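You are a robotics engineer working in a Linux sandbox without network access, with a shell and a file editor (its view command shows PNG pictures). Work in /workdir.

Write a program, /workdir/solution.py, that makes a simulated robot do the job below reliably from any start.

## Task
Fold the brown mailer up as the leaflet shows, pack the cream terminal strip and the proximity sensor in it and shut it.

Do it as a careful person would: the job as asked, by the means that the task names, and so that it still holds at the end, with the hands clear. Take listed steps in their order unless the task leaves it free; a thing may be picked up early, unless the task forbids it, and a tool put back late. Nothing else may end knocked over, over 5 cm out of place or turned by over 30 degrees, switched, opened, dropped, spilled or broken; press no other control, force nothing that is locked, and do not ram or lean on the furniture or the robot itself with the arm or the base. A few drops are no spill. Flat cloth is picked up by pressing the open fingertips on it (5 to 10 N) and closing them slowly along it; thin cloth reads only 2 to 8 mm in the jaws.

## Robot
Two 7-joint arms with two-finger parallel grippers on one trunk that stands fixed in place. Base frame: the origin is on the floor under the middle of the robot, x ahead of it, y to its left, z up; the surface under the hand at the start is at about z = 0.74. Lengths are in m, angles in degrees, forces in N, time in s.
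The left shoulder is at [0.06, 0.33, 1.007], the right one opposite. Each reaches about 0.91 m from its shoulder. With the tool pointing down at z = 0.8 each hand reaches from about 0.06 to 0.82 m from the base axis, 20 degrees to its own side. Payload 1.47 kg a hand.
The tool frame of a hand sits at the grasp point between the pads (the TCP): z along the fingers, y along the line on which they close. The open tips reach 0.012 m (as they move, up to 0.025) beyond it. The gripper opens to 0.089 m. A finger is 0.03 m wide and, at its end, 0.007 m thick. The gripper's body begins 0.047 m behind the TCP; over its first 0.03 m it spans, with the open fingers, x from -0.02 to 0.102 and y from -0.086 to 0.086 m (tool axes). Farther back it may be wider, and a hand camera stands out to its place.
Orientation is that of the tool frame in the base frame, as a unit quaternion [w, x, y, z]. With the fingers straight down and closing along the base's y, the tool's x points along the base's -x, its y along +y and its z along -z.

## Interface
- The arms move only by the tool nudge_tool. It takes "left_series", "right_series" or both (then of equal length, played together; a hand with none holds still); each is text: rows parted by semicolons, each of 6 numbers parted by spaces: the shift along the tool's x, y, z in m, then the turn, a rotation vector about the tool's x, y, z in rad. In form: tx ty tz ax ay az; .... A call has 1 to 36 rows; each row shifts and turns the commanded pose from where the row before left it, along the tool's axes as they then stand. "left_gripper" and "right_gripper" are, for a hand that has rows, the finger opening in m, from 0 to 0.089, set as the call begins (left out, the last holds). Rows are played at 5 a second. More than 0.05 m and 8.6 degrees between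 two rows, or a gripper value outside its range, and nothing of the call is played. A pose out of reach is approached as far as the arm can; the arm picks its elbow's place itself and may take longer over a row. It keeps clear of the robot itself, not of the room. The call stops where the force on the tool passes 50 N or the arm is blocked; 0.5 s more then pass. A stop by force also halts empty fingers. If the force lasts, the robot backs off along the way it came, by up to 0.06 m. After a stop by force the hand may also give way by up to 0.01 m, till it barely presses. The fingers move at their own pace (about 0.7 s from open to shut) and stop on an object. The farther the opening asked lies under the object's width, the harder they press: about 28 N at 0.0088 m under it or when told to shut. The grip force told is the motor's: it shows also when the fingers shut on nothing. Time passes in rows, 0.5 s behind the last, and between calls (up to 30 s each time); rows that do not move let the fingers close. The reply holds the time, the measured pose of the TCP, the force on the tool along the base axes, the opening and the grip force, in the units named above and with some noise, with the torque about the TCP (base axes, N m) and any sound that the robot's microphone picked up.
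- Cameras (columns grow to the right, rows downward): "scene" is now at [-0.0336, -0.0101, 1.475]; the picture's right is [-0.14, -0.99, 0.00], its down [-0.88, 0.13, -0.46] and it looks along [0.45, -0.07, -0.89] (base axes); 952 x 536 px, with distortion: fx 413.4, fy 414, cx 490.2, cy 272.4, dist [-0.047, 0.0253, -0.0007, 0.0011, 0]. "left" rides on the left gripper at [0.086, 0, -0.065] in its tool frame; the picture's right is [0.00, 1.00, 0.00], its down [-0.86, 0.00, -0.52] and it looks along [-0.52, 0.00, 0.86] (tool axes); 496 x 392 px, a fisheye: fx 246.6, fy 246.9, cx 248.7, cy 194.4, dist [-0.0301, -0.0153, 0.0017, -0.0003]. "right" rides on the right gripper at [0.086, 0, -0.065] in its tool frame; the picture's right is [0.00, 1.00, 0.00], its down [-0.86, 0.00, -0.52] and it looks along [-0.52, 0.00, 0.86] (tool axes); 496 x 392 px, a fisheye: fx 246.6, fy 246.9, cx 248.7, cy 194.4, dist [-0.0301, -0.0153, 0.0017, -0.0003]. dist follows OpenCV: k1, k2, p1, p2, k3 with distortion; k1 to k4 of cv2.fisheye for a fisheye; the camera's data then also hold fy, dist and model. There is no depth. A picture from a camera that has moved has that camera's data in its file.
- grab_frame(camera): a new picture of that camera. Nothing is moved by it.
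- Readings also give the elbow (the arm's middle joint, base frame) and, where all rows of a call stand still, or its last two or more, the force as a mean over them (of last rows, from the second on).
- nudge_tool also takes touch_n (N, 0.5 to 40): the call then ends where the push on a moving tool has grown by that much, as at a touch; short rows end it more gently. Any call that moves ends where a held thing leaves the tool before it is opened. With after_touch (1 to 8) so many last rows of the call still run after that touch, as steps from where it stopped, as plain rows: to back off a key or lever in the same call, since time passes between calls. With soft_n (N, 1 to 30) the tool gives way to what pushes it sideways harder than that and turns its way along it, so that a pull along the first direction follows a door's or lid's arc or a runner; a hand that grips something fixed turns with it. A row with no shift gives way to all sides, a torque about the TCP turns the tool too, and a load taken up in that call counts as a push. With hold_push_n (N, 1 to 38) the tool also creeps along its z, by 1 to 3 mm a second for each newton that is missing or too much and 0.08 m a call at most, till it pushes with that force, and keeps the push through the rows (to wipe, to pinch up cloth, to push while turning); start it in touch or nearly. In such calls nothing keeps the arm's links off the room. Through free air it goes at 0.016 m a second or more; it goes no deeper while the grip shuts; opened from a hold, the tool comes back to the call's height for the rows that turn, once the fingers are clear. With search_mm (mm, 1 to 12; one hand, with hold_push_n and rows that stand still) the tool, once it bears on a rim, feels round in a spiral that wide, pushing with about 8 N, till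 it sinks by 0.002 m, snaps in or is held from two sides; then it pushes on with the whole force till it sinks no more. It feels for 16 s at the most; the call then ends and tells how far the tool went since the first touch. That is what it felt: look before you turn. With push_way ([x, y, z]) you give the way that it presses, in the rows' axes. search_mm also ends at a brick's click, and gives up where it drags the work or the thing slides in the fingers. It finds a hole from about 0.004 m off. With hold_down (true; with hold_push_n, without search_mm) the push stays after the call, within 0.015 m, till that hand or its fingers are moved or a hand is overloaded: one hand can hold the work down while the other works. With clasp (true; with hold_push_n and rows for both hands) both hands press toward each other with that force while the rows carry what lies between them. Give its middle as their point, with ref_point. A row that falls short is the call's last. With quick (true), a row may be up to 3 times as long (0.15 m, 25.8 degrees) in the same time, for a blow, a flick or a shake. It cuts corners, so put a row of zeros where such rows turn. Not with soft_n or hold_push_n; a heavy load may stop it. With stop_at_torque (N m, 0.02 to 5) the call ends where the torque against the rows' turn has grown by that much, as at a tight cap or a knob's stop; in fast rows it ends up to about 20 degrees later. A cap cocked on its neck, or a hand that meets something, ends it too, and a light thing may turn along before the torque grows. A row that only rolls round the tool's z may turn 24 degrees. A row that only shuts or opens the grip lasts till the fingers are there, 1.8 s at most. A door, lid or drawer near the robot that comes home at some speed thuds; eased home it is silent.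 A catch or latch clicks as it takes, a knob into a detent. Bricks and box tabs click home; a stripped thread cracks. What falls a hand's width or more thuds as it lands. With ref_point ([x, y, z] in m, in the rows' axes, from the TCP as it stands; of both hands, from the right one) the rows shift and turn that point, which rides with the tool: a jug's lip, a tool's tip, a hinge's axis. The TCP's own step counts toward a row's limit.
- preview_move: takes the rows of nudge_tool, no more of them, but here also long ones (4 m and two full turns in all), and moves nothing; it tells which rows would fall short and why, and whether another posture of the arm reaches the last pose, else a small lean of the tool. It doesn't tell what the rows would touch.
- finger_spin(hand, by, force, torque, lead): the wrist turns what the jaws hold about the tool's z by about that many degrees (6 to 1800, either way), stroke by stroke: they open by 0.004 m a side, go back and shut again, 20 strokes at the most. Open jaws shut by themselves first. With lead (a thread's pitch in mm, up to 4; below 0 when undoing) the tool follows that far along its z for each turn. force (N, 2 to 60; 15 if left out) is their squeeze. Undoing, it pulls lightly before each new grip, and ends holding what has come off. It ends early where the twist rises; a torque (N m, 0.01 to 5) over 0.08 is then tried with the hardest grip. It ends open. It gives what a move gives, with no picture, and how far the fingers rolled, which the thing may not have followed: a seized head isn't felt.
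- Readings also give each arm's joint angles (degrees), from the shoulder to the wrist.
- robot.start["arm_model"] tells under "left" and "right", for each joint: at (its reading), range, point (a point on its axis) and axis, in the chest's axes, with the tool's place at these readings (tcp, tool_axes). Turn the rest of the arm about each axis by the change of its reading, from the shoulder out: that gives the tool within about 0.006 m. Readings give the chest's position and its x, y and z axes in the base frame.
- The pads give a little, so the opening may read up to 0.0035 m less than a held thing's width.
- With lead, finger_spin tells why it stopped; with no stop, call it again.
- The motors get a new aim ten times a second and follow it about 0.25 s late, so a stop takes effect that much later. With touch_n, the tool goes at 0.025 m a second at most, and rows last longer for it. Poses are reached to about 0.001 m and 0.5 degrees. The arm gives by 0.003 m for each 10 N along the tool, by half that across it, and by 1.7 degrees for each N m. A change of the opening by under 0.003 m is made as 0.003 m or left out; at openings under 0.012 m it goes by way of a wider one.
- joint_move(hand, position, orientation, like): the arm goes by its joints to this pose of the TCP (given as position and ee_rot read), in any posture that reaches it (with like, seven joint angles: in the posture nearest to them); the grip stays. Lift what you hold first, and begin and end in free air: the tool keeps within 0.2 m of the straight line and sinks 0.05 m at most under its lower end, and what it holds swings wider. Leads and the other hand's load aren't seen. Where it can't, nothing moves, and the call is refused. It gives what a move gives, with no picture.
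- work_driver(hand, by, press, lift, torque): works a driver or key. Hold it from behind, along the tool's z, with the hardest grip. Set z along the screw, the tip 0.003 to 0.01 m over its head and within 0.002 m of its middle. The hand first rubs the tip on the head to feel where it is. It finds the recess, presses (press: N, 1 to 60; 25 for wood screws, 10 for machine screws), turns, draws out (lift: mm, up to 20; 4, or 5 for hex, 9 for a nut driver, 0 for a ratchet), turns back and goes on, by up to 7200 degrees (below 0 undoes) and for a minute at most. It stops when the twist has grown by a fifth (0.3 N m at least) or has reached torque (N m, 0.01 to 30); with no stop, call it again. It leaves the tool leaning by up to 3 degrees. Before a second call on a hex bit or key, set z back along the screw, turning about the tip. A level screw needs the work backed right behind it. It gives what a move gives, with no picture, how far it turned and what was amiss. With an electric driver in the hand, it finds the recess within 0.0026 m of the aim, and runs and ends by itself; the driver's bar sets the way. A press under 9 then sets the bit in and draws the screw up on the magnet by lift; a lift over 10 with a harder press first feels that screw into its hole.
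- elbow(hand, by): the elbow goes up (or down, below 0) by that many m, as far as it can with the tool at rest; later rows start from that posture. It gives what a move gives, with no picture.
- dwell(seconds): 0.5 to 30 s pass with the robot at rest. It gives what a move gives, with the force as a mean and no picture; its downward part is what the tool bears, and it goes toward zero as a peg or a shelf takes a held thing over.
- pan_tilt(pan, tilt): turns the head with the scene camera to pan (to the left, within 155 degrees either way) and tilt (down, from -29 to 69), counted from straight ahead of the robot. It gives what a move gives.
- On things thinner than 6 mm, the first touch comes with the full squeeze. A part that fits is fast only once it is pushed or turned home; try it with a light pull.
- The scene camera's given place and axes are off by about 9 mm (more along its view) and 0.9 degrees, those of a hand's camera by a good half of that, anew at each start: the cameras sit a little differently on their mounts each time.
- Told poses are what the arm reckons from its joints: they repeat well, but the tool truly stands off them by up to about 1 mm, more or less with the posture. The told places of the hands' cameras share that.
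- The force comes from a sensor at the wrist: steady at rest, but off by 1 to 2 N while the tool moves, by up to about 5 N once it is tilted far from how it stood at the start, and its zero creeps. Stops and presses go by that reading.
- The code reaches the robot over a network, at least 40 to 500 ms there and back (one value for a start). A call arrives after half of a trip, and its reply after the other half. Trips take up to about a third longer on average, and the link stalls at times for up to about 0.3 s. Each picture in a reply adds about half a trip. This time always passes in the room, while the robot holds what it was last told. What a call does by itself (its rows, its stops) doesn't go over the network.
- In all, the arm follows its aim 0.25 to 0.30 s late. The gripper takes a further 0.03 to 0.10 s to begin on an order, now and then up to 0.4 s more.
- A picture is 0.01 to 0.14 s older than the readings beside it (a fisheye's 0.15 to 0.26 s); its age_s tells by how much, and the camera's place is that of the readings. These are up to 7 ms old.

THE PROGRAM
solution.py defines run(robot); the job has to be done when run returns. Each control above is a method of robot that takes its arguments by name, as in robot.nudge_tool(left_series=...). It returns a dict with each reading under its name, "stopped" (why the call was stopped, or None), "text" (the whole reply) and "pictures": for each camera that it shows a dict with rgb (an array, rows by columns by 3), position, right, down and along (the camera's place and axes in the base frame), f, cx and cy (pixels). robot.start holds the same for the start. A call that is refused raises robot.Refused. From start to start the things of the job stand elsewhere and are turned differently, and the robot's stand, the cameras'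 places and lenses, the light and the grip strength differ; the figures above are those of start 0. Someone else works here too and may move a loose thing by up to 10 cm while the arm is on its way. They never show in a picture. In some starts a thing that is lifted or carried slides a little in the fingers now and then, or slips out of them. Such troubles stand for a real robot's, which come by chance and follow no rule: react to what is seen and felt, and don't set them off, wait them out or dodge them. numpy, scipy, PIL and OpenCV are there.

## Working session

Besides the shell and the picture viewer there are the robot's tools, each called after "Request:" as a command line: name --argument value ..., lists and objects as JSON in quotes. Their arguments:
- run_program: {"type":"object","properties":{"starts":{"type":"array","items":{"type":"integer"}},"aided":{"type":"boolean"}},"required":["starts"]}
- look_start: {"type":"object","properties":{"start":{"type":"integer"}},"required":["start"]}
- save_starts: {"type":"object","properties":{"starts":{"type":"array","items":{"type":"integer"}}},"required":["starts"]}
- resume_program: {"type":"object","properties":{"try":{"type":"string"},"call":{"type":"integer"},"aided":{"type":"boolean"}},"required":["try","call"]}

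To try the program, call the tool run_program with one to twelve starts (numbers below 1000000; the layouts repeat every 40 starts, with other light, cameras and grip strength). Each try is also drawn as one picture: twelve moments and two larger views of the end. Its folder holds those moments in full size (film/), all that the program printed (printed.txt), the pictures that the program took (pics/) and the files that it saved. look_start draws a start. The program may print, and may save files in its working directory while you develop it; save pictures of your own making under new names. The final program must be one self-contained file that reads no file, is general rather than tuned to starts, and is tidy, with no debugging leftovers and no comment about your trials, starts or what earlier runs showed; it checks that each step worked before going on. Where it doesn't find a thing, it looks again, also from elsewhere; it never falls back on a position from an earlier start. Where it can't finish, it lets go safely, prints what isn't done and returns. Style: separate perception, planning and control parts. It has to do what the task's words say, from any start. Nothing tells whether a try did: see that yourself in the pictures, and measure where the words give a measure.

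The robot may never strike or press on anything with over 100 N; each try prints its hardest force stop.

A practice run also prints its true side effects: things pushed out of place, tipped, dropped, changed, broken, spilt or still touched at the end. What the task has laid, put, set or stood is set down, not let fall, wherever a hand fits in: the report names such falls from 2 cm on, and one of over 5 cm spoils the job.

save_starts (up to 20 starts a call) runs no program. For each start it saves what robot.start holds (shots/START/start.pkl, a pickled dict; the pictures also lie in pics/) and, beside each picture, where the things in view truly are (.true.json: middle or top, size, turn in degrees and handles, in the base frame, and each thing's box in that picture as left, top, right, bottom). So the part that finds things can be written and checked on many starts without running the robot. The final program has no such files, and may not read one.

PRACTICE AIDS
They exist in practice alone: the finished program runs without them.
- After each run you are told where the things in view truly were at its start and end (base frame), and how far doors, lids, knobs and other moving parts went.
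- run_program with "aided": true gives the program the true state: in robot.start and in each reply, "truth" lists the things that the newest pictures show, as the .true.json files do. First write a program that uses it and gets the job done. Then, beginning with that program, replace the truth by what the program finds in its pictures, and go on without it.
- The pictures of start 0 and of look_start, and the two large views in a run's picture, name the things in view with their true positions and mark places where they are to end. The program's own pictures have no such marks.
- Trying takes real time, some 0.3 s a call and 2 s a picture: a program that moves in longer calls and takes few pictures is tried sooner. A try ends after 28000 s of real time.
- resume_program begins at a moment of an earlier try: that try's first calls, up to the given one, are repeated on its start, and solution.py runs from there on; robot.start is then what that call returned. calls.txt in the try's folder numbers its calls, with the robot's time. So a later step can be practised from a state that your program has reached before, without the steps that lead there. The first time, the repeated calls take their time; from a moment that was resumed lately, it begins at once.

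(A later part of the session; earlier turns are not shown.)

```bash
cd /workdir; cat dev/c; cat dev/t4.py dev/v1.py; grep -n "== " runs/048_start43/log.txt | cut -c1-200; sed -n 195,275p runs/048_start43/log.txt | dev/c 190
```

```text
#!/bin/bash
cut -c1-${1:-200} | sed 's/ nudg / /; s/STOP stopped in row/STOP r/; s/ (left hand)//; s/ (right hand)//; s/: the force on the tool chan.*//; s/: the fo.*//; s/  */ /g'
import pickle,json,glob,time,sys
exec(''.join(open(f).read() for f in sorted(glob.glob('/workdir/src/[a-f]_*.py'))))
np.set_printoptions(suppress=True,precision=1,linewidth=200)
def load(run,after=None):
    model,states=pickle.load(open(f'/workdir/runs/{run}/states.pkl','rb'))
    st=states[after] if after else list(states.values())[-1]
    S=Sight(); S.mounts,S.casts=st[1],st[2]; P=Planner(model); P.middle,P.room=st[5],st[6]
    return S,P,Mailer(*st[3]),Table(**st[4])
def pics(run):
    out=pickle.load(open(f'/workdir/runs/{run}/pics.pkl','rb'))
    for o in out:
        if o[2]['rgb'].ndim<3: o[2]['rgb']=cv2.imdecode(o[2]['rgb'],1)
    return out
def overlay(S,view,m,zoom=2):
    im=cv2.resize((255*(view.rgb[...,::-1]/255)**.7).astype(np.uint8),None,fx=zoom,fy=zoom,interpolation=cv2.INTER_CUBIC)
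    nums,hits,nor=S.match_outline(view,m,3)
    for rim in m.rims((1.5,)):
        cv2.polylines(im,[np.round(16*(zoom*(view.project(rim,S.mounts[view.camera])+.5)-.5)).astype(np.int32)],True,(0,255,255),1,cv2.LINE_AA,4)
    for h in hits: cv2.circle(im,tuple(np.round(zoom*(h+.5)-.5).astype(int).tolist()),1,(0,0,255),-1)
    return im
def plain(p,zoom=1): return cv2.resize((255*(np.asarray(p['rgb'])[...,::-1]/255)**.7).astype(np.uint8),None,fx=zoom,fy=zoom,interpolation=cv2.INTER_CUBIC)
exec(open('/workdir/dev/t4.py').read())
run=sys.argv[1]; want=[int(a) for a in sys.argv[2:]]
P={o[0]:o for o in pics(run)}
ims=[]
for n in want:
    im=plain(P[n][2]); 
    if im.shape[1]>500: im=cv2.resize(im,(496,279)); im=cv2.copyMakeBorder(im,0,392-279,0,0,0)
    cv2.putText(im,str(n),(5,20),0,.7,(0,255,255),2); ims.append(im)
while len(ims)%4: ims.append(ims[0]*0)
cv2.imwrite('/tmp/v.png',np.vstack([np.hstack(ims[i:i+4]) for i in range(0,len(ims),4)]))
1:== survey ()
29:== done survey call 34 T(388 -78 z0 y11.0 t0)
30:== raise_front_wall ()
75:== done raise_front_wall call 75 T(435 12 z1 y6.0 t0) F=85 B=42
76:== raise_back_wall ()
104:== done raise_back_wall call 99 T(432 13 z1 y7.0 t0) F=85 B=80
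105:== fold_sides ()
183 505s let_go/leave r p[-15. -90.8 115.1] o0.0 f[ 0.9 0.2 -0.3] T(425 13 z1 y9.0 t0) 
184 508s go_home r p[ -32.8 -379.5 297. ] o0.0 f[ 0.3 0.2 -0.2] T(424 13 z1 y9.0 t0) lo=1 
185 510s let_go l p[ 49.6 41.2 196. ] o50.0 f[-0.2 0.3 -0.2] T(424 13 z0 y9.0 t0) 
186 511s let_go/leave l p[ 68.4 40.8 265.5] o50.0 f[ 0. 0.3 -0.3] T(424 13 z0 y9.0 t0) 
187 513s go_home l p[ 43.3 341.3 298. ] o50.0 f[-0.2 0.3 -0.2] T(424 13 z0 y9.0 t0) 
 PLAN right way 0 cost 2.3 [ 20. -26. -27. 125. 8. 82. 75.] cpu 0.7
188 516s swing r join p[ -78.2 -331. 296.9] o0.0 f[-0.3 0. -0.1] T(424 13 z0 y9.0 t0) 
189 518s set_out r p[ -78.4 -330.9 297. ] o36.0 f[-0.3 0.2 0. ] T(424 13 z0 y9.0 t0) 
190 520s approach r p[-58.8 -26. 111.6] o36.0 f[-0.2 0.3 -0.7] T(424 13 z0 y9.0 t0) 
191 FIND 425.4 13.2 9.3 moved 5.1 err(1.4 0.2 0.3) ag 0.93 cpu 0.3 lid=2 T(424 13 z0 y9.0 t0)
192 523s approach/approach r p[-57.3 -27. 31.9] o36.0 f[ 0. 0. -0.4] T(424 13 z0 y9.0 t0) 
193 524s pinch r p[-57.7 -26.6 31.8] o2.8 f[ 0.1 0.1 -0.3] T(425 13 z1 y9.0 t0) 
194 526s pinch/set r p[-56.7 -26.9 31.9] o2.8 f[-0.4 -0. 1.8] T(425 14 z1 y9.0 t0) F=89 
195 FIND 426.3 13.8 9.8 moved 2.0 err(1.3 -0.2 0.8) ag 0.93 cpu 0.3 lid=1 T(425 14 z1 y9.0 t0)
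 PLAN left way 0 cost 2.0 [ 69. -88. -65. 140. -34. 60. -139.] cpu 0.3
196 532s swing l join p[ 75.6 273.2 306.9] o50.0 f[-0.2 0.3 -0.3] T(425 13 z1 y9.0 t0) 
197 533s set_out l p[ 75.4 271.9 306. ] o0.0 f[-0.4 0.4 -0.4] T(425 13 z1 y9.0 t0) 
198 536s roll_in r p[-58.4 -34.5 47.4] o2.8 f[ 0.3 -0.1 -0.8] T(425 11 z23 y9.0 t13) 
199 538s roll_in/approach l p[ -5. 255.2 47.6] o0.0 f[-0.2 0.5 -0.4] T(425 12 z23 y9.0 t13) 
200 540s roll_in/under l p[ -5. 192.5 51.7] o0.0 f[-0.2 0.7 -0.6] T(425 12 z23 y9.0 t13) lo=3 
201 543s roll_in r p[-58.1 -26. 32.1] o2.8 f[ 0.5 -0.2 0.2] T(425 14 z2 y9.0 t0) lo=26 lt=8 li=7 
202 546s roll_in/raise l p[ -3.9 140.2 98.1] o0.0 f[-0.7 1. -0.8] T(425 13 z1 y9.0 t0) lbe=86 lo=62 
203 547s roll_in l p[ -4.9 161.7 74.6] o59.5 f[-0.3 1.3 -0.5] T(425 14 z1 y9.0 t0) lt=6 
204 552s roll_in/over l p[-3.7 69.7 61.6] o63.7 f[0.2 2.3 4.2] T(425 12 z1 y9.0 t0) lfe=90 lbe=90 lo=90 lt=38 li=13 lw=162 
205 565s roll_in l dwel p[-4.6 70.2 59.2] o62.3 f[-1.1 1.7 2.1] T(426 13 z1 y9.0 t0) lt=52 li=11 
206 566s roll_in l p[-3.9 69.7 43.6] o61.9 f[-1. 1.3 2.3] T(425 13 z1 y9.0 t0) B=87 lt=89 lw=98 
207 568s roll_in l p[-3.3 70.3 40.3] o56.7 f[-0.5 1.4 3.9] T(426 13 z1 y9.0 t0) lt=99 li=13 
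208 569s roll_in l p[-3.3 71.6 37.8] o51.4 f[-0.9 1.5 5.8] T(426 12 z1 y9.0 t0) li=27 
209 570s roll_in l p[-3.1 74.3 33.6] o45.5 f[-1.4 3.1 8.1] T(426 12 z1 y9.0 t0) li=48 
210 572s roll_in l p[-3.3 76.5 31.5] o41.6 f[-0.8 -0.2 11.8] T(426 12 z1 y9.0 t0) li=60 lw=106 
211 573s roll_in l p[-3.1 78.1 30.6] o41.3 f[ 0.5 -3.2 12.7] T(425 13 z1 y9.0 t0) lw=115 
212 574s roll_in l p[-3.3 79.9 29.9] o40.9 f[ 0.1 -4.4 10. ] T(425 14 z1 y9.0 t0) li=62 lw=123 
213 575s roll_in l p[-3.8 81.6 30.1] o40.9 f[-0.2 -7.2 7.8] T(425 16 z1 y10.0 t0) 
214 576s roll_in l p[-4.2 84. 30.7] o39.9 f[-1.3 -9.3 4. ] T(424 18 z1 y10.0 t0) 
215 578s roll_in l p[-4.5 80.3 33.4] o38.1 f[-0.3 -1.5 1.3] T(425 14 z1 y10.0 t0) lw=118 
216 580s roll_in l p[-4.5 80.3 33.4] o38.1 f[-0.2 -1.5 1.4] T(425 14 z1 y10.0 t0) 
217 581s roll_in l p[-4.5 80.3 33.4] o38.1 f[ 0. -1.6 1.4] T(425 14 z1 y10.0 t0) 
218 582s roll_in l p[-4.5 80.3 33.5] o38.1 f[ 0.2 -1.4 1.5] T(425 14 z1 y10.0 t0) 
219 583s roll_in l p[-4.5 80.3 33.5] o38.1 f[-0. -1.4 1.6] T(425 14 z1 y10.0 t0) 
220 584s roll_in l p[-4.5 80.3 33.5] o38.1 f[ 0. -1.5 1.6] T(425 14 z1 y10.0 t0) 
221 585s roll_in l p[-4.5 80.3 33.5] o38.1 f[ 0. -1.5 1.6] T(425 14 z1 y10.0 t0) 
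222 586s roll_in l p[-4.5 80.3 33.5] o38.1 f[ 0. -1.5 1.7] T(425 14 z1 y10.0 t0) 
223 588s roll_in l p[-4.5 80.3 33.5] o38.1 f[ 0. -1.5 1.7] T(425 14 z1 y10.0 t0) 
224 589s roll_in l p[-4.5 80.3 33.5] o38.1 f[-0.1 -1.5 1.7] T(425 14 z1 y10.0 t0) 
225 590s roll_in l p[-4.5 80.3 33.5] o38.1 f[ 0. -1.6 1.7] T(425 14 z1 y10.0 t0) 
226 591s roll_in l p[-4.5 80.3 33.5] o38.1 f[ 0. -1.5 1.6] T(425 14 z1 y10.0 t0) 
227 592s roll_in l p[-4.5 80.3 33.5] o38.1 f[-0.1 -1.5 1.8] T(425 14 z1 y10.0 t0) 
228 593s roll_in l p[-4.5 89.5 60.3] o22.4 f[-1. -0. -0.2] T(426 14 z1 y9.0 t0) lo=85 lt=78 li=46 lw=98 STOP r 3: the held thing left the
229 594s roll_in l p[-4.9 89.8 87.6] o21.7 f[-0.2 0.1 -0.6] T(425 14 z1 y10.0 t0) lfe=88 lbe=88 lo=73 lt=66 li=38 
230 596s roll_in/clear l p[-14.9 90.1 83. ] o0.0 f[-0.1 0.1 -0.2] T(425 14 z1 y10.0 t0) lw=96 
231 598s roll_in/press l p[-14.6 89.7 66.4] o0.0 f[-1.4 4.7 12.1] T(425 14 z1 y10.0 t0) lt=74 
232 600s let_go/leave l p[-14.9 89.8 106.9] o0.0 f[-0.3 0.5 -0.4] T(425 14 z1 y10.0 t0) lo=65 lt=70 
233 602s go_home l p[ 74.7 387.8 298.1] o0.0 f[-0.2 0.1 -0.1] T(425 14 z1 y10.0 t0) lid=-1 
 PLAN left way 0 cost 1.8 [ 69. -88. -65. 140. -34. 60. -139.] cpu 0.3
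234 604s swing l join p[ 75.7 271.6 306.3] o0.0 f[-0.3 0.7 -0.6] T(425 15 z1 y10.0 t0) 
235 606s set_out l p[ 75.7 271.6 306.3] o0.0 f[-0.3 0.5 -0.6] T(425 14 z1 y10.0 t0) 
236 608s roll_in r p[-57.8 -34.8 47. ] o2.8 f[ 0.5 0.1 -0.6] T(426 11 z23 y10.0 t13) 
237 611s roll_in/approach l p[ -6.1 254.4 48.1] o0.0 f[-0.4 0.7 -0.5] T(426 12 z24 y10.0 t13) 
238 613s roll_in/under l p[ -5.8 191.8 52.3] o0.0 f[-0.1 0.5 -0.5] T(426 12 z24 y10.0 t13) 
239 616s roll_in r p[-56.9 -25.8 31.5] o2.8 f[-0.1 0. -0.6] T(426 14 z1 y10.0 t0) 
240 619s roll_in/raise l p[ -6. 139.5 98.9] o0.0 f[-0.2 0.5 -0.6] T(426 14 z1 y10.0 t0) 
241 620s roll_in l p[ -6. 160.5 74.9] o59.8 f[-0.4 0.5 -0.5] T(426 14 z1 y10.0 t0) 
242 625s roll_in/over l p[-5.8 69.4 61.5] o61.9 f[0.7 1.2 2.6] T(426 14 z1 y10.0 t0) lbe=89 lo=87 lt=80 li=33 
243 638s roll_in l dwel p[-5.7 69.3 61.3] o61.9 f[0.6 1. 2.7] T(426 14 z1 y10.0 t0) 
244 640s roll_in l p[-4.6 68.5 46.8] o62.3 f[1.6 2. 3.8] T(426 14 z1 y10.0 t0) lfe=90 lo=90 lt=75 
245 641s roll_in l p[-4. 70.1 42.9] o58.4 f[2.2 2.9 4.8] T(426 12 z1 y10.0 t0) lt=77 li=42 
246 643s roll_in l p[-3.7 73.2 38.5] o53.6 f[1.8 8. 4.8] T(426 11 z1 y9.0 t0) lt=85 li=44 
247 644s roll_in l p[-3.3 77.1 33.9] o46.9 f[3.2 9.8 4.7] T(426 10 z1 y9.0 t0) lt=94 li=50 
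248 646s roll_in l p[-2.5 80.1 29.5] o41.6 f[ 5.1 10.3 6.2] T(426 9 z1 y9.0 t0) lt=99 li=60 
249 647s roll_in l p[-2.8 81.2 29.6] o42.0 f[ 3.8 10. 8.9] T(426 9 z0 y9.0 t0) lw=99 
250 648s roll_in l p[-2.8 82.5 30.4] o43.0 f[4.1 5.3 7.6] T(425 9 z0 y9.0 t0) lw=108 
251 649s roll_in l p[-3.4 84.8 30.3] o43.0 f[3.4 2.5 6.1] T(425 11 z0 y9.0 t0) lt=97 li=62 
252 650s roll_in l p[-4.2 87.4 31.1] o41.6 f[2.9 1. 2.7] T(424 13 z1 y10.0 t0) lt=89 li=73 
253 656s roll_in l p[-2. 87.7 32.5] o36.0 f[1.4 5.1 4.1] T(426 11 z1 y9.0 t0) lt=74 li=96 lw=99 
254 662s roll_in l p[-2. 87.7 32.7] o35.7 f[1.1 5.2 4.5] T(426 11 z1 y9.0 t0) li=98 
255 668s roll_in l p[-2.2 87.7 32.9] o33.9 f[1.1 6.5 5.1] T(426 10 z1 y9.0 t0) lt=70 li=103 
256 674s roll_in l p[-2.1 87.9 33. ] o33.9 f[1.3 5.7 4.8] T(426 10 z0 y9.0 t0) 
257 680s roll_in l p[-2.1 88. 33.1] o33.9 f[1.4 5.6 4.8] T(426 10 z0 y9.0 t0) 
258 686s roll_in l p[-2.2 87.9 33.1] o33.9 f[1.1 5.4 4.8] T(426 10 z0 y9.0 t0) 
259 692s roll_in l p[-2.2 87.8 33.1] o33.9 f[1. 5.5 5.4] T(426 10 z1 y9.0 t0) 
260 698s roll_in l p[-2.4 87.7 33.2] o33.9 f[1.2 5.4 4.8] T(426 10 z1 y9.0 t0) 
```

```bash
cd /workdir; ls runs/048_start43 runs/048_start43/film; for r in 6 8 41 16 42; do echo "--- $r"; grep "roll_in/over\|roll_in/raise" runs/048_start$r/log.txt | dev/c 190; done; sed -n 140,195p runs/048_start43/log.txt | dev/c 190
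```

```text
runs/048_start43:
calls.txt
film
film.png
joints.pkl
log.txt
pics
pics.pkl
printed.txt
solution.py
states.pkl

runs/048_start43/film:
00_0s.png
01_31s.png
02_80s.png
03_122s.png
04_195s.png
05_259s.png
06_355s.png
07_445s.png
08_526s.png
09_638s.png
10_788s.png
11_886s.png
--- 6
199 544s roll_in/raise r p[ -5. -139.8 98.8] o0.0 f[-1.3 -1.4 -0.6] T(426 13 z1 y7.0 t0) rbe=86 ro=63 lid=3 
201 550s roll_in/over r p[ -4.7 -70.7 59.4] o60.0 f[-0.9 -1.3 1.6] T(425 14 z1 y7.0 t0) rfe=90 rbe=90 ro=90 rt=77 ri=12 
238 632s roll_in/raise l p[ -7. 140.5 97.5] o0.0 f[-0.2 1.3 0.4] T(429 14 z1 y7.0 t0) lfe=87 lbe=87 lo=63 
240 638s roll_in/over l p[-7.1 71.1 57.9] o59.5 f[0.1 1.1 1.8] T(429 14 z1 y7.0 t0) lfe=90 lbe=90 lo=90 lt=80 li=12 
--- 8
165 438s roll_in/raise l p[ -4.5 141.2 97.9] o0.0 f[0.5 1.1 0.4] T(427 -71 z0 y-6.0 t0) lbe=86 lo=62 
167 444s roll_in/over l p[-4. 70.9 57. ] o59.5 f[0.3 1. 2. ] T(426 -72 z1 y-6.0 t0) lfe=90 lbe=90 lo=90 lt=80 li=11 tuck=2 
203 515s roll_in/raise r p[ -19.5 -140.3 97.8] o0.0 f[ 0.2 -1.6 0.3] T(427 -70 z1 y-5.0 t0) rbe=87 ro=64 
205 521s roll_in/over r p[-18.7 -70.4 57.2] o59.5 f[-0.5 -0.3 1.7] T(427 -70 z1 y-5.0 t0) rfe=90 rbe=90 ro=90 rt=84 ri=10 
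--- 41
168 486s roll_in/raise l p[ -6. 139.3 98.9] o0.0 f[-0.1 1.1 -0.2] T(421 -59 z1 y-1.0 t0) lbe=86 lo=62 
170 492s roll_in/over l p[-5.4 68.9 58.5] o60.0 f[-0.4 -0. 1.6] T(421 -59 z0 y-1.0 t0) lfe=90 lbe=90 lo=90 lt=79 li=11 tuck=2 
210 577s roll_in/raise r p[ -21.1 -139.9 98.7] o0.0 f[-0.3 -2.3 -1.5] T(420 -58 z1 y-1.0 t0) rbe=87 ro=64 
212 584s roll_in/over r p[-20.6 -70.4 58.3] o59.5 f[-0.1 -1.7 0.8] T(421 -58 z1 y0.0 t0) rfe=90 rbe=90 ro=90 rt=82 ri=11 
--- 16
164 451s roll_in/raise l p[-20. 139.7 97.8] o0.0 f[ 1.5 1.2 -0.7] T(489 0 z1 y-3.0 t0) lbe=87 lo=65 
166 457s roll_in/over l p[-19.6 69.5 57.7] o59.5 f[1.6 0.8 1.1] T(489 -2 z0 y-3.0 t0) lfe=90 lbe=90 lo=90 lt=82 li=11 
203 535s roll_in/raise r p[ -20.8 -140.9 98.4] o0.0 f[ 0.9 -1.3 -0.5] T(489 -2 z1 y-3.0 t0) ro=63 
205 541s roll_in/over r p[-20.6 -70.8 58.1] o59.5 f[ 0.6 -0.8 1.4] T(490 -2 z1 y-3.0 t0) rfe=90 rbe=90 ro=90 rt=81 ri=11 
--- 42
167 536s roll_in/raise r p[ -20.1 -140.5 97.8] o0.0 f[-1. -0.6 0.7] T(417 16 z1 y6.0 t0) rbe=86 ro=62 
169 543s roll_in/over r p[-20. -70.3 59.2] o59.5 f[-0.4 -0.6 2.2] T(416 17 z1 y6.0 t0) rfe=90 rbe=90 ro=90 rt=81 ri=11 
206 633s roll_in/raise l p[-21.5 140.1 98.8] o0.0 f[-0.1 0.6 -1. ] T(420 17 z1 y6.0 t0) lo=64 
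208 640s roll_in/over l p[-21.1 69.7 58.6] o59.5 f[ 0.2 -0.1 1. ] T(420 17 z1 y6.0 t0) lfe=90 lbe=90 lo=90 lt=81 li=11 
131 359s pinch/set r p[-57.9 -26.9 31.4] o2.8 f[-0.5 -0.3 3.1] T(431 14 z0 y8.0 t0) F=90 
132 FIND 431.9 14.0 8.5 moved 1.7 err(0.9 0.0 0.5) ag 0.98 cpu 0.3 back=70 T(431 14 z0 y8.0 t0)
 PLAN left way 1 cost 1.1 [-11. -17. -15. 131. 48. 87. -28.] cpu 0.6
133 364s swing l join p[ 35.7 271.8 306.2] o36.0 f[-0.3 0.3 -0.2] T(431 14 z0 y8.0 t0) 
134 366s set_out l p[ 35.6 271.8 306.2] o0.0 f[-0.3 0.5 -0.3] T(431 14 z0 y8.0 t0) 
135 368s fold_ear l p[ 91.5 166.4 38. ] o0.0 f[-0.4 0.4 -0.4] T(431 14 z0 y8.0 t0) 
136 376s fold_ear/bend back l p[40.8 73.8 35.4] o0.0 f[-0.6 4.6 -0.6] T(434 8 z0 y6.0 t0) B=73 lbe=126 lw=48 
137 388s fold_ear l dwel p[40.7 72.8 35.8] o0.0 f[-0.5 3.9 0. ] T(434 9 z0 y6.0 t0) lbe=130 lw=52 
138 392s fold_ear/ease back l p[ 42.5 162.7 56.3] o0.0 f[-0.3 0.1 -0.4] T(431 14 z0 y8.0 t0) B=69 lbe=77 lw=28 
139 394s fold_ear l dwel p[ 42.7 162.6 56.4] o0.0 f[-0.3 0.1 -0.4] T(431 14 z0 y8.0 t0) 
140 395s fold_ear l p[-83.3 166.5 48.7] o0.0 f[-0.3 0.6 -0.3] T(431 14 z0 y8.0 t0) 
141 403s fold_ear/bend front l p[-28. 71.4 28. ] o0.0 f[0.5 1.1 0.3] T(431 13 z0 y8.0 t0) lfe=148 
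142 416s fold_ear l dwel p[-28. 71.8 27.7] o0.0 f[0.5 1.1 0.3] T(431 13 z0 y8.0 t0) 
143 419s fold_ear/ease front l p[-31.7 165.7 49.5] o0.0 f[-0.3 0.3 -0.5] T(430 14 z0 y8.0 t0) lfe=88 
144 420s fold_ear l dwel p[-31.6 165.3 49.3] o0.0 f[-0.3 0.3 -0.4] T(430 14 z0 y8.0 t0) 
145 423s go_home l p[ 12.4 274.8 305.7] o0.0 f[-0.5 0.4 -0.3] T(430 14 z0 y8.0 t0) 
146 FIND 431.3 13.7 8.4 moved 0.9 err(1.3 -0.3 0.4) ag 0.97 cpu 0.3 back=71 T(430 14 z0 y8.0 t0)
 PLAN left way 0 cost 2.9 [ 5. -26. -19. 129. 13. 73. 84.] cpu 0.7
147 428s swing l join p[ 49.1 341.1 297. ] o0.0 f[-0.2 0.2 -0.4] T(430 14 z0 y8.0 t0) 
148 429s set_out l p[ 48.3 343.1 302.6] o70.0 f[-0.2 0.1 -0.4] T(430 14 z0 y8.0 t0) 
149 432s approach l p[126. 41. 250.6] o70.0 f[ 0. 0.1 -0.1] T(431 14 z1 y8.0 t0) 
150 FIND 431.3 13.9 8.4 moved 0.3 err(0.3 -0.1 0.4) ag 0.96 cpu 0.4 back=74 T(431 14 z0 y8.0 t0)
151 436s approach/approach l p[ 59. 41.9 201. ] o70.0 f[ 0.1 0.3 -0.2] T(431 14 z0 y8.0 t0) B=81 
152 437s pinch l p[ 58.9 39.8 195.5] o2.8 f[-0. 0.6 -0.2] T(431 14 z1 y8.0 t0) B=89 
153 438s pinch/set l p[ 48.6 40.2 195.3] o3.2 f[0.2 1.2 2.4] T(431 14 z0 y8.0 t0) B=92 
154 440s let_go r p[-57.3 -26.8 31.4] o36.0 f[-0.1 -0.3 0. ] T(431 13 z0 y8.0 t0) F=86 
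155 442s let_go/leave r p[-62. -26.2 111.3] o36.0 f[-0.4 0.1 0.3] T(430 13 z1 y8.0 t0) 
156 445s go_home r p[ -69.6 -331.3 297.4] o36.0 f[ 0.2 -0.4 0.2] T(430 13 z1 y9.0 t0) 
157 FIND 430.1 12.9 9.1 moved 2.9 err(0.1 -0.1 0.1) ag 0.96 cpu 0.3 back=93 T(430 13 z1 y9.0 t0)
 PLAN right way 1 cost 2.1 [-66. -27. 35. 135. 66. 98. -46.] cpu 0.3
158 449s swing r join p[ -31.4 -267.4 306.8] o36.0 f[ 0.5 -0.3 0.1] T(429 13 z1 y9.0 t0) 
159 451s set_out r p[ -32. -268.2 306.7] o0.0 f[0.2 0.1 0.2] T(427 13 z1 y9.0 t0) 
160 454s roll_in l p[ 50.3 85.2 202.7] o2.8 f[0.1 0.3 0.5] T(425 17 z21 y8.0 t13) B=90 lo=12 
161 456s roll_in/approach r p[ -21.7 -256. 47. ] o0.0 f[0.1 0.1 0. ] T(425 16 z21 y8.0 t13) 
162 458s roll_in/under r p[ -21.5 -193.3 51.3] o0.0 f[-0. -0.1 -0.1] T(424 17 z21 y8.0 t13) ro=4 
163 461s roll_in l p[ 50.7 40.2 195.2] o2.8 f[-0.2 1.1 3.5] T(422 12 z1 y9.0 t0) B=87 ro=27 rt=8 ri=7 lid=4 tuck=2 
164 464s roll_in/raise r p[ -20.8 -141.3 98.6] o0.0 f[ 0.1 -0.6 -0.4] T(421 12 z1 y9.0 t0) rbe=86 ro=63 
165 465s roll_in r p[ -20.7 -162.2 75.2] o59.5 f[-0. -0.8 -0.6] T(420 12 z1 y9.0 t0) rt=6 
166 470s roll_in/over r p[-20.5 -71.8 58.3] o59.8 f[ 0.1 -1. 1.4] T(420 13 z1 y8.0 t0) rfe=90 rbe=90 ro=90 rt=82 ri=11 
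167 482s roll_in r dwel p[-20.3 -71.6 58.4] o59.8 f[-0.1 -0.3 0.8] T(422 12 z1 y9.0 t0) rt=84 ri=8 lid=2 
168 484s roll_in r p[-19.7 -70.7 44. ] o59.8 f[ 0.1 -0. 2. ] T(423 12 z1 y9.0 t0) B=89 rt=94 ri=15 
169 486s roll_in r p[-20.2 -71.7 39.6] o55.3 f[-0.1 0.9 1.3] T(423 12 z0 y9.0 t0) rt=96 ri=21 
170 486s roll_in r p[-20.7 -72.5 36. ] o49.7 f[0.7 1.7 1. ] T(423 12 z1 y9.0 t0) rt=98 ri=28 
171 488s roll_in r p[-20.3 -75.5 31.3] o42.0 f[1.2 0.7 2.5] T(423 12 z0 y9.0 t0) ri=38 
172 489s roll_in r p[-20.8 -78.9 26.5] o35.3 f[0. 1.4 1.1] T(423 12 z0 y9.0 t0) ri=50 
173 490s roll_in r p[-20.1 -82.5 23.9] o29.7 f[ 0.1 2. -0.1] T(424 12 z1 y9.0 t0) ri=58 
174 492s roll_in r p[-20.7 -83.9 24.4] o24.5 f[0.3 3.9 0.6] T(424 11 z1 y9.0 t0) ri=63 
175 493s roll_in r p[-20.9 -86.8 26.2] o22.4 f[1.7 4. 0.6] T(424 9 z1 y9.0 t0) rt=91 ri=73 
176 495s roll_in r p[-20.4 -91.2 27.5] o13.3 f[-0.7 1.1 3.3] T(424 9 z1 y9.0 t1) rt=70 ri=104 
177 496s roll_in r p[-19.9 -91.2 26.1] o17.5 f[-0.2 0.3 -0.4] T(423 12 z1 y9.0 t0) F=88 rt=80 ri=99 heard: click, click
178 497s roll_in r p[-19.9 -90.5 26.2] o9.5 f[0.9 2.9 0. ] T(423 11 z1 y9.0 t0) 
179 499s roll_in r p[-19.9 -91.1 26.3] o22.4 f[ 0.2 0.2 -0.6] T(422 12 z1 y9.0 t0) 
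180 500s roll_in r p[-20. -91.2 87.4] o22.4 f[ 0.1 0.2 -0.4] T(423 12 z1 y9.0 t0) 
181 502s roll_in/clear r p[-15.4 -91.6 85.4] o0.0 f[ 0.4 0.5 -0.5] T(422 12 z1 y9.0 t0) 
182 504s roll_in/press r p[-12.2 -88.1 71.1] o0.0 f[0.7 0.1 0.5] T(425 13 z1 y9.0 t0) rt=90 ri=89 STOP r 9
183 505s let_go/leave r p[-15. -90.8 115.1] o0.0 f[ 0.9 0.2 -0.3] T(425 13 z1 y9.0 t0) 
```

```bash
cd /workdir; for f in runs/04[4-8]_*/log.txt; do echo "--- $f"; grep -B4 "fold_ear/bend back" $f | grep "PLAN\|bend back" | dev/c 170 | sed 's/cpu.*//'; done; sed -n 105,140p runs/048_start43/log.txt | dev/c 190; cat dev/geo.py
```

```text
--- runs/044_start0/log.txt
--- runs/044_start16/log.txt
--- runs/044_start20/log.txt
--- runs/044_start6/log.txt
--- runs/045_start13/log.txt
--- runs/045_start16/log.txt
 PLAN left way 0 cost 0.9 [ -9. -21. -14. 135. 50. 81. 156.]
110 273s fold_ear/bend back l p[34.2 72.3 31.5] o0.0 f[0.3 1.8 0.6] T(496 -3 z1 y-2.0 t0) B=75 lbe=133 
 PLAN right way 0 cost 0.6 [-106. -51. 55. 132. 79. 126. 140.]
135 354s fold_ear/bend back r p[ 40.7 -70.9 35.4] o0.0 f[-0.3 -1.9 0.8] T(496 -2 z1 y-1.0 t0) rbe=136 
--- runs/045_start30/log.txt
 PLAN left way 0 cost 0.7 [-82. -47. 49. 137. 80. 112. 149.]
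110 270s fold_ear/bend back l p[36. 71.9 31.4] o0.0 f[-1.1 2.1 1.1] T(471 -80 z1 y-2.0 t0) B=72 lbe=134 
 PLAN right way 0 cost 0.6 [-27. -13. -9. 128. 49. 90. 150.]
135 349s fold_ear/bend back r p[ 41.2 -72.5 34. ] o0.0 f[-0.7 -1. 1. ] T(474 -78 z1 y0.0 t0) rbe=135 
--- runs/045_start6/log.txt
 PLAN right way 0 cost 0.6 [-11. -20. -11. 134. 50. 84. 154.]
110 276s fold_ear/bend back r p[ 35.4 -71.3 33. ] o0.0 f[-2.1 -1.7 0.4] T(431 14 z1 y7.0 t0) B=72 rbe=135 
 PLAN left way 0 cost 0.8 [-29. -21. 2. 136. 56. 82. 156.]
135 358s fold_ear/bend back l p[43.2 71.3 35. ] o0.0 f[-0.9 2.4 0.8] T(434 12 z1 y5.0 t0) lbe=140 
--- runs/045_start8/log.txt
 PLAN left way 0 cost 0.8 [-35. -28. 19. 140. 65. 82. 158.]
140 324s fold_ear/bend back l p[35.7 72.5 32.4] o0.0 f[-0.3 1.6 1.6] T(436 -75 z1 y-1.0 t0) B=73 lbe=130 
 PLAN right way 0 cost 0.6 [-34. -12. -2. 127. 49. 92. 148.]
165 404s fold_ear/bend back r p[ 40. -70.9 35.3] o0.0 f[ 0.1 -2. 0.4] T(436 -72 z0 y1.0 t0) B=68 rbe=138 
--- runs/047_start13/log.txt
 PLAN left way 0 cost 0.6 [-100. -65. 53. 137. 89. 134. 146.] 
114 295s fold_ear/bend back l p[33.8 72.1 31.4] o0.0 f[-1.2 0.7 0. ] T(474 -74 z1 y-2.0 t0) B=73 lbe=135 
 PLAN right way 0 cost 0.6 [-27. -13. -9. 128. 49. 90. 150.] 
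139 379s fold_ear/bend back r p[ 39.4 -70.7 34.6] o0.0 f[ 0.3 -2.1 0.7] T(476 -70 z1 y0.0 t0) B=72 rbe=132 
--- runs/047_start16/log.txt
 PLAN left way 0 cost 0.6 [-34. -21. 7. 135. 56. 86. 153.] 
111 282s fold_ear/bend back l p[34.9 72.2 32.8] o0.0 f[0.6 1.9 0.4] T(500 -2 z1 y0.0 t0) B=74 lbe=134 
 PLAN right way 0 cost 0.6 [-107. -50. 56. 131. 77. 127. 138.] 
136 365s fold_ear/bend back r p[ 39.7 -70.9 34.6] o0.0 f[-0.1 -1.6 1.1] T(500 -1 z1 y1.0 t0) rbe=136 
--- runs/047_start20/log.txt
114 320s fold_ear/bend back l p[36.7 71.5 34.4] o0.0 f[0.7 1.7 1. ] T(448 -44 z1 y0.0 t0) B=71 lbe=135 
 PLAN right way 0 cost 0.6 [-23. -16. -8. 130. 50. 88. 151.] 
139 410s fold_ear/bend back r p[ 40.5 -71. 36.4] o0.0 f[-1.2 -2.5 0.4] T(449 -41 z1 y2.0 t0) rbe=136 
--- runs/047_start25/log.txt
 PLAN right way 0 cost 0.6 [-37. -23. 12. 136. 59. 86. 154.] 
110 269s fold_ear/bend back r p[ 35.9 -70.9 32. ] o0.0 f[-0.5 -1.2 0. ] T(458 18 z1 y0.0 t0) B=74 rbe=135 
 PLAN left way 0 cost 0.6 [-31. -19. 2. 133. 53. 87. 152.] 
135 350s fold_ear/bend back l p[42.7 71. 35.6] o0.0 f[-0.2 1.3 -0.2] T(457 15 z1 y-2.0 t0) lbe=138 
--- runs/047_start6/log.txt
 PLAN right way 0 cost 0.5 [-11. -20. -11. 134. 50. 84. 154.] 
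110 282s fold_ear/bend back r p[ 36.1 -72.1 33.4] o0.0 f[-2.1 -2. -0.1] T(434 15 z1 y7.0 t0) B=73 rbe=133 
136 366s fold_ear/bend back l p[45.9 76.9 34.7] o0.0 f[0.7 9.2 1.1] T(438 6 z1 y3.0 t0) B=87 lbe=112 
 PLAN left way 0 cost 0.6 [-29. -21. 2. 136. 56. 81. 156.] 
150 427s fold_ear/bend back l p[37. 70.8 33.8] o0.0 f[-0.4 1.3 0.7] T(436 14 z1 y6.0 t0) B=69 lbe=140 
--- runs/047_start8/log.txt
 PLAN left way 0 cost 0.6 [-84. -46. 51. 135. 77. 116. 145.] 
111 268s fold_ear/bend back l p[35.3 72.2 32. ] o0.0 f[-0.2 1.6 0.9] T(435 -75 z1 y-7.0 t0) B=74 lbe=132 
 PLAN right way 0 cost 0.6 [-35. -15. -1. 129. 52. 88. 151.] 
136 349s fold_ear/bend back r p[ 40.4 -71. 35.1] o0.0 f[-0.1 -1.4 -0.2] T(437 -73 z1 y-5.0 t0) B=66 rbe=140 
--- runs/048_start16/log.txt
 PLAN left way 0 cost 0.6 [-27. -20. 1. 134. 54. 86. 153.] 
111 284s fold_ear/bend back l p[36. 71.7 31.2] o0.0 f[0.4 1.8 0.5] T(496 -3 z1 y-2.0 t0) B=73 lbe=137 
 PLAN right way 0 cost 0.6 [-106. -51. 55. 132. 79. 126. 140.] 
136 366s fold_ear/bend back r p[ 42. -71.9 36. ] o0.0 f[-0.4 -2. 1. ] T(495 -1 z1 y-1.0 t0) B=69 rbe=137 
--- runs/048_start41/log.txt
114 303s fold_ear/bend back l p[34.2 74. 32.6] o0.0 f[-0.1 1.7 0.3] T(431 -60 z1 y-1.0 t0) lbe=128 
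 PLAN right way 0 cost 0.6 [-29. -14. -5. 129. 50. 90. 150.] 
139 391s fold_ear/bend back r p[ 36.9 -70.6 34.6] o0.0 f[-0.9 -2.5 -0.8] T(430 -57 z1 y1.0 t0) B=72 rbe=136 
--- runs/048_start42/log.txt
 PLAN right way 0 cost 0.6 [-11. -20. -11. 135. 50. 84. 154.] 
113 347s fold_ear/bend back r p[ 35.1 -70. 32.2] o0.0 f[-1.3 -1.6 1. ] T(424 19 z1 y6.0 t0) B=73 rbe=133 
 PLAN left way 0 cost 0.8 [-29. -21. 2. 136. 56. 82. 156.] 
138 438s fold_ear/bend back l p[41.2 71.1 35.6] o0.0 f[-0.8 0.9 0.4] T(427 17 z1 y5.0 t0) B=67 lbe=140 
--- runs/048_start43/log.txt
 PLAN right way 0 cost 0.5 [-11. -20. -10. 134. 50. 86. 153.] 
111 293s fold_ear/bend back r p[ 35.4 -72.5 32. ] o0.0 f[-0.5 -1.5 -0.1] T(433 15 z1 y8.0 t0) B=73 rbe=133 
 PLAN left way 1 cost 1.1 [-11. -17. -15. 131. 48. 87. -28.] 
136 376s fold_ear/bend back l p[40.8 73.8 35.4] o0.0 f[-0.6 4.6 -0.6] T(434 8 z0 y6.0 t0) B=73 lbe=126 lw=48 
--- runs/048_start6/log.txt
 PLAN right way 0 cost 0.6 [-13. -20. -9. 134. 50. 85. 154.] 
144 367s fold_ear/bend back r p[ 35.2 -71.8 31.9] o0.0 f[-1.9 -1.8 0.2] T(433 15 z1 y7.0 t0) B=74 rbe=134 
170 451s fold_ear/bend back l p[41.1 72.7 33.6] o0.0 f[-0.6 2.7 0.9] T(434 13 z1 y5.0 t0) B=68 lbe=137 
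--- runs/048_start8/log.txt
 PLAN left way 0 cost 0.6 [-84. -46. 50. 136. 78. 115. 145.] 
111 270s fold_ear/bend back l p[34.9 70.6 32.4] o0.0 f[0.1 1.5 0.3] T(433 -75 z0 y-7.0 t0) B=75 lbe=131 
 PLAN right way 0 cost 0.6 [-35. -15. -1. 129. 52. 88. 151.] 
136 350s fold_ear/bend back r p[ 38.2 -71.1 35.3] o0.0 f[-0.2 -1.7 0.1] T(434 -72 z1 y-5.0 t0) B=68 rbe=139 
== fold_sides ()
 PLAN left way 0 cost 1.8 [ 50. -44. -49. 128. -14. 74. 106.] cpu 1.5
100 268s swing l join p[ 38.8 342.6 296.9] o0.0 f[-0.1 -0.1 -0.5] T(432 13 z1 y7.0 t0) 
101 269s set_out l p[ 38.7 342.5 296.9] o36.0 f[-0.1 0. -0.4] T(432 13 z1 y7.0 t0) 
102 272s approach l p[-64.6 27. 111.8] o36.0 f[ 0.3 -0.1 0. ] T(432 13 z1 y7.0 t0) 
103 FIND 432.1 12.6 7.7 moved 1.7 err(0.1 -0.4 0.7) ag 0.95 cpu 0.3 back=81 T(432 13 z1 y7.0 t0)
104 275s approach/approach l p[-58.4 26.8 32.5] o36.0 f[-0.1 0.2 -0.3] T(432 13 z1 y7.0 t0) 
105 276s pinch l p[-58. 26.4 32.3] o2.8 f[-0.5 0.1 -0.3] T(432 13 z1 y7.0 t0) 
106 277s pinch/set l p[-56.1 27. 32.4] o2.8 f[-0.2 -0.2 -0.2] T(432 13 z1 y7.0 t0) F=89 
107 FIND 431.6 13.7 7.7 moved 1.4 err(-0.4 -0.3 0.7) ag 0.95 cpu 0.4 back=80 T(432 14 z1 y7.0 t0)
 PLAN right way 0 cost 0.5 [-11. -20. -10. 134. 50. 86. 153.] cpu 0.6
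108 281s swing r join p[ -42.9 -268.1 305.6] o0.0 f[-0.2 -0.2 -0.1] T(432 14 z1 y7.0 t0) B=78 
109 282s set_out r p[ -42.9 -268.1 305.6] o0.0 f[-0.4 -0. -0.1] T(432 14 z1 y7.0 t0) 
110 285s fold_ear r p[ 88.4 -168. 45.3] o0.0 f[0.1 0.1 0.3] T(432 14 z1 y7.0 t0) 
111 293s fold_ear/bend back r p[ 35.4 -72.5 32. ] o0.0 f[-0.5 -1.5 -0.1] T(433 15 z1 y8.0 t0) B=73 rbe=133 
112 306s fold_ear r dwel p[ 35.4 -72.7 32.1] o0.0 f[-0.6 -1.2 0.4] T(432 14 z1 y8.0 t0) B=68 rbe=130 
113 309s fold_ear/ease back r p[ 37.4 -167.7 53.9] o0.0 f[ 0. 0. -0.4] T(432 14 z1 y7.0 t0) rbe=77 
114 311s fold_ear r dwel p[ 37.6 -167.3 53.8] o0.0 f[-0.1 0. 0. ] T(432 14 z1 y7.0 t0) 
115 312s fold_ear r p[ -83.3 -168.9 49.2] o0.0 f[-0.2 -0.4 0. ] T(432 14 z1 y7.0 t0) 
116 320s fold_ear/bend front r p[-26.9 -74.4 28.2] o0.0 f[ 0.4 -1.1 0. ] T(431 14 z1 y7.0 t0) rfe=142 
117 332s fold_ear r dwel p[-26.7 -74.1 27. ] o0.0 f[ 0.4 -1.1 0.2] T(432 14 z1 y7.0 t0) 
118 336s fold_ear/ease front r p[ -30.8 -165.4 50.4] o0.0 f[-0.4 0.4 0.4] T(432 14 z1 y7.0 t0) rfe=85 
119 337s fold_ear r dwel p[ -30.8 -164.9 50.1] o0.0 f[-0.4 0.4 0.2] T(432 14 z1 y7.0 t0) 
120 340s go_home r p[ -75.6 -265.7 305.5] o0.0 f[-0.2 -0.1 0.4] T(432 14 z1 y7.0 t0) 
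121 FIND 432.3 13.8 7.8 moved 0.9 err(0.3 -0.2 0.8) ag 0.98 cpu 0.4 back=69 T(432 14 z1 y7.0 t0)
122 342s let_go l p[-56. 26.3 32.1] o36.0 f[-0.3 0.3 -0.5] T(432 14 z0 y7.0 t0) F=85 
123 343s let_go/leave l p[-62.4 26.4 111.2] o36.0 f[-0.2 0.1 -0.6] T(432 14 z0 y7.0 t0) 
124 346s go_home l p[ 39.2 340.5 297.2] o36.0 f[-0.2 0.1 -0.4] T(432 14 z0 y7.0 t0) 
 PLAN right way 0 cost 1.6 [-60. -30. 35. 125. 36. 91. 49.] cpu 1.3
125 350s swing r join p[ -63.1 -333. 296.5] o0.0 f[-0.1 -0.2 0.3] T(432 14 z0 y7.0 t0) 
126 352s set_out r p[ -63.1 -332.8 296.8] o36.0 f[-0.2 0. 0.1] T(432 14 z0 y7.0 t0) 
127 354s approach r p[-67.3 -27. 110.4] o36.0 f[-0.2 0.1 -0.3] T(432 14 z0 y7.0 t0) 
128 FIND 432.3 13.7 7.8 moved 0.1 err(0.3 -0.3 0.8) ag 0.98 cpu 0.3 back=69 T(432 14 z0 y7.0 t0)
129 357s approach/approach r p[-60.1 -26.9 31.5] o36.0 f[-0.3 0. 0. ] T(432 14 z0 y7.0 t0) 
130 358s pinch r p[-60.2 -26.9 31.4] o2.8 f[ 0.4 -0.2 0.1] T(431 14 z1 y8.0 t0) 
131 359s pinch/set r p[-57.9 -26.9 31.4] o2.8 f[-0.5 -0.3 3.1] T(431 14 z0 y8.0 t0) F=90 
import numpy as np, cv2
exec(open('/workdir/dev/lib0.py').read().split('class Kin')[0])
def _side(s):
    n = 'l' if s > 0 else 'r'
    m = lambda P: [(x, s * y) for x, y in P]
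    return {
     n + 'fe': ('F', (0, s * 90), (s, 0), m([(-59.5, 90), (-59.5, 140), (-99, 140), (-113, 117), (-116, 90)])),
     n + 'be': ('B', (0, s * 90), (s, 0), m([(59.5, 90), (59.5, 140), (99, 140), (113, 117), (116, 90)])),
     n + 'o': ('base', (0, s * 93.3), (s, 0), m([(-56, 93.3), (56, 93.3), (56, 156.3), (-56, 156.3)])),
     n + 't': (n + 'o', (0, s * 156.3), (s, 0), m([(-54, 156.3), (54, 156.3), (54, 163.2), (-54, 163.2)])),
     n + 'i': (n + 't', (0, s * 163.2), (s, 0), m([(-52, 163.2), (52, 163.2), (49, 223), (-49, 223)])),
     n + 'w': ('lid', (0, s * 82), (s, 0), m([(123, 82), (220, 82), (202, 134), (158, 134)]))}
PAN = {'base': (None, None, None, [(-56.5, -93.3), (56.5, -93.3), (56.5, 93.3), (-56.5, 93.3)]),
       'F': ('base', (-56.5, 0), (0, 1), [(-56.5, -90), (-117.3, -90), (-117.3, 90), (-56.5, 90)]),
       'B': ('base', (56.5, 0), (0, -1), [(56.5, -90), (119.3, -90), (119.3, 90), (56.5, 90)]),
       'lid': ('B', (119.3, 0), (0, -1), [(119.3, -82), (229, -82), (229, 82), (119.3, 82)]),
       'tuck': ('lid', (229, 0), (0, -1), [(229, -78), (275, -78), (286, -66), (286, 66), (275, 78), (229, 78)]),
       **_side(1), **_side(-1)}
def poses(A, base=None):
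    T = {'base': base or (np.eye(3), np.zeros(3))}
    for k, (par, pv, ax, _) in PAN.items():
        if par:
            R, t = T[par]; Q = turn((*ax, 0), A.get(k, 0)); c = np.array([*pv, 1.5])
            T[k] = R @ Q, t + R @ (c - Q @ c)
    return T
def _box(x, y, z, st=3.):
    g = [np.linspace(a, b, int(abs(b - a) / st) + 2) for a, b in (x, y, z)]
    G = np.stack(np.meshgrid(*g, indexing='ij'), -1); m = np.ones(G.shape[:3], bool); m[1:-1, 1:-1, 1:-1] = False
    return G[m]
def _prism(poly, ax, w, st=3.):
    out = []
    for a, b in zip(poly, poly[1:] + poly[:1]):
        a, b = np.array(a, float), np.array(b, float)
        for u in np.linspace(0, 1, int(np.linalg.norm(b - a) / st) + 2):
            p = a + u * (b - a)
            for v in np.linspace(-w, w, int(2 * w / st) + 2): out.append((p[0], v, p[1]) if ax == 'y' else (v, p[0], p[1]))
    return np.array(out)
def _cyl(r, z0, z1):
    return np.array([(r * np.cos(a), r * np.sin(a), z) for a in np.linspace(0, 6.28, 48) for z in np.arange(z0, z1, 5.)])
def tipl(o): return 24.5 + (np.sqrt(55**2 - (o / 2 - 9)**2) - np.sqrt(55**2 - 81))
_G = {}
def gripper(o):
    if o in _G: return _G[o]
    L = tipl(o); h = o / 2; u = o / 89.
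    f = _prism([(h, L), (h + 4, L), (h + 7, L - 4), (h + 7, L - 10), (h + 12.5, L - 10), (h + 12.5, L - 40), (h, L - 40)], 'x', 15, 2.)
    el = (50 + 36 * np.sin(u * 1.5), -36 - 28 * u ** 1.5)
    k = _prism([(h + 2, L - 40), (h + 13, L - 40), (h + 24, L - 54 + 4 * u), el, (el[0], el[1] - 11), (45, -47 - 30 * u), (8 + 25 * u, -47)], 'x', 14)
    mir = np.array([1, -1, 1])
    _G[o] = {'f+': f, 'f-': f * mir, 'link': np.vstack([k, k * mir]),
        'body': np.vstack([_box((-25, 25), (-50, 50), (-47, -80), 4), _box((-33, 33), (-50, 50), (-80, -150), 5)]),
        'block': _box((-57, -32), (-19, 19), (-118, -77)),
        'cam': np.vstack([_prism([(70, -73), (88, -63), (95, -63), (109, -85), (89, -96)], 'y', 20), _prism([(35, -123), (80, -94), (74, -85), (35, -110)], 'y', 15)]),
        'wrist': np.vstack([_cyl(40, -192, -150), _cyl(46, -290, -192)])}
    return _G[o]
def pdist(P, poly):
    poly = np.array(poly, float); q = P[:, :2]; d = np.full(len(P), 1e9); ins = np.ones(len(P), bool)
    e = np.roll(poly, -1, 0) - poly; sg = np.sign((poly[:, 0] * e[:, 1] - poly[:, 1] * e[:, 0]).sum())
    for a, v in zip(poly, e):
        w = q - a; t = np.clip(w @ v / (v @ v), 0, 1); d = np.minimum(d, np.linalg.norm(w - t[:, None] * v, axis=1))
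        ins &= sg * (v[0] * w[:, 1] - v[1] * w[:, 0]) >= 0
    dz = abs(P[:, 2] - 1.5) - 1.5
    return np.where(ins, dz, np.hypot(d, np.maximum(dz, 0)))
def world(tcp, R, o): return {k: v @ R.T + tcp for k, v in gripper(o).items()}
def clear(tcp, R, o, A, n=4, base=None, other=None):
    T = poses(A, base); out = []
    for k, P in world(tcp, R, o).items():
        out.append((P[:, 2].min(), k, 'table', P[P[:, 2].argmin()]))
        for name, (Q, t) in T.items():
            d = pdist((P - t) @ Q, PAN[name][3]); i = d.argmin(); out.append((d[i], k, name, P[i]))
        if other is not None:
            from scipy.spatial import cKDTree
            d = cKDTree(np.vstack(list(world(*other).values()))).query(P)[0]; out.append((d.min(), k, 'other', P[d.argmin()]))
    out.sort(key=lambda v: v[0]); return out[:n]
def say(tag, c): print(tag, ' | '.join('%s-%s %.0f @%s' % (k, n, d, np.round(p).astype(int)) if i == 0 else '%s-%s %.0f' % (k, n, d) for i, (d, k, n, p) in enumerate(c)))
def OUT(s): return rz(-90 * s) @ DOWN
def cs(a): return np.cos(np.radians(a)), np.sin(np.radians(a))
def tcp(p, R, off=(0, 0, 24.5)): return np.array(p, float) - R @ np.array(off, float)
def draw(name, scenes):
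    rows = []
    for A, hands in scenes:
        ims = []
        for ex, ey in (((0, -1, 0), (-1, 0, 0)), ((0, -1, 0), (0, 0, -1)), ((1, 0, 0), (0, 0, -1))):
            im = np.full((400, 480, 3), 255, np.uint8); B = np.array([ex, ey]).T; c = np.array([240, 200 if ey[2] == 0 else 380])
            for h in hands:
                for k, P in world(*h).items():
                    q = (P @ B + c).astype(int); q = q[(q[:, 0] >= 0) & (q[:, 0] < 480) & (q[:, 1] >= 0) & (q[:, 1] < 400)]; im[q[:, 1], q[:, 0]] = (90, 90, 90) if k[0] != 'f' else (200, 0, 0)
            for k, (Q, t) in poses(A).items():
                P = np.c_[PAN[k][3], np.full(len(PAN[k][3]), 1.5)] @ Q.T + t
                cv2.polylines(im, [(P @ B + c).astype(np.int32)], True, (0, 100, 200), 1, cv2.LINE_AA)
            ims.append(im)
        rows.append(np.hstack(ims))
    cv2.imwrite(name, np.vstack(rows))
```

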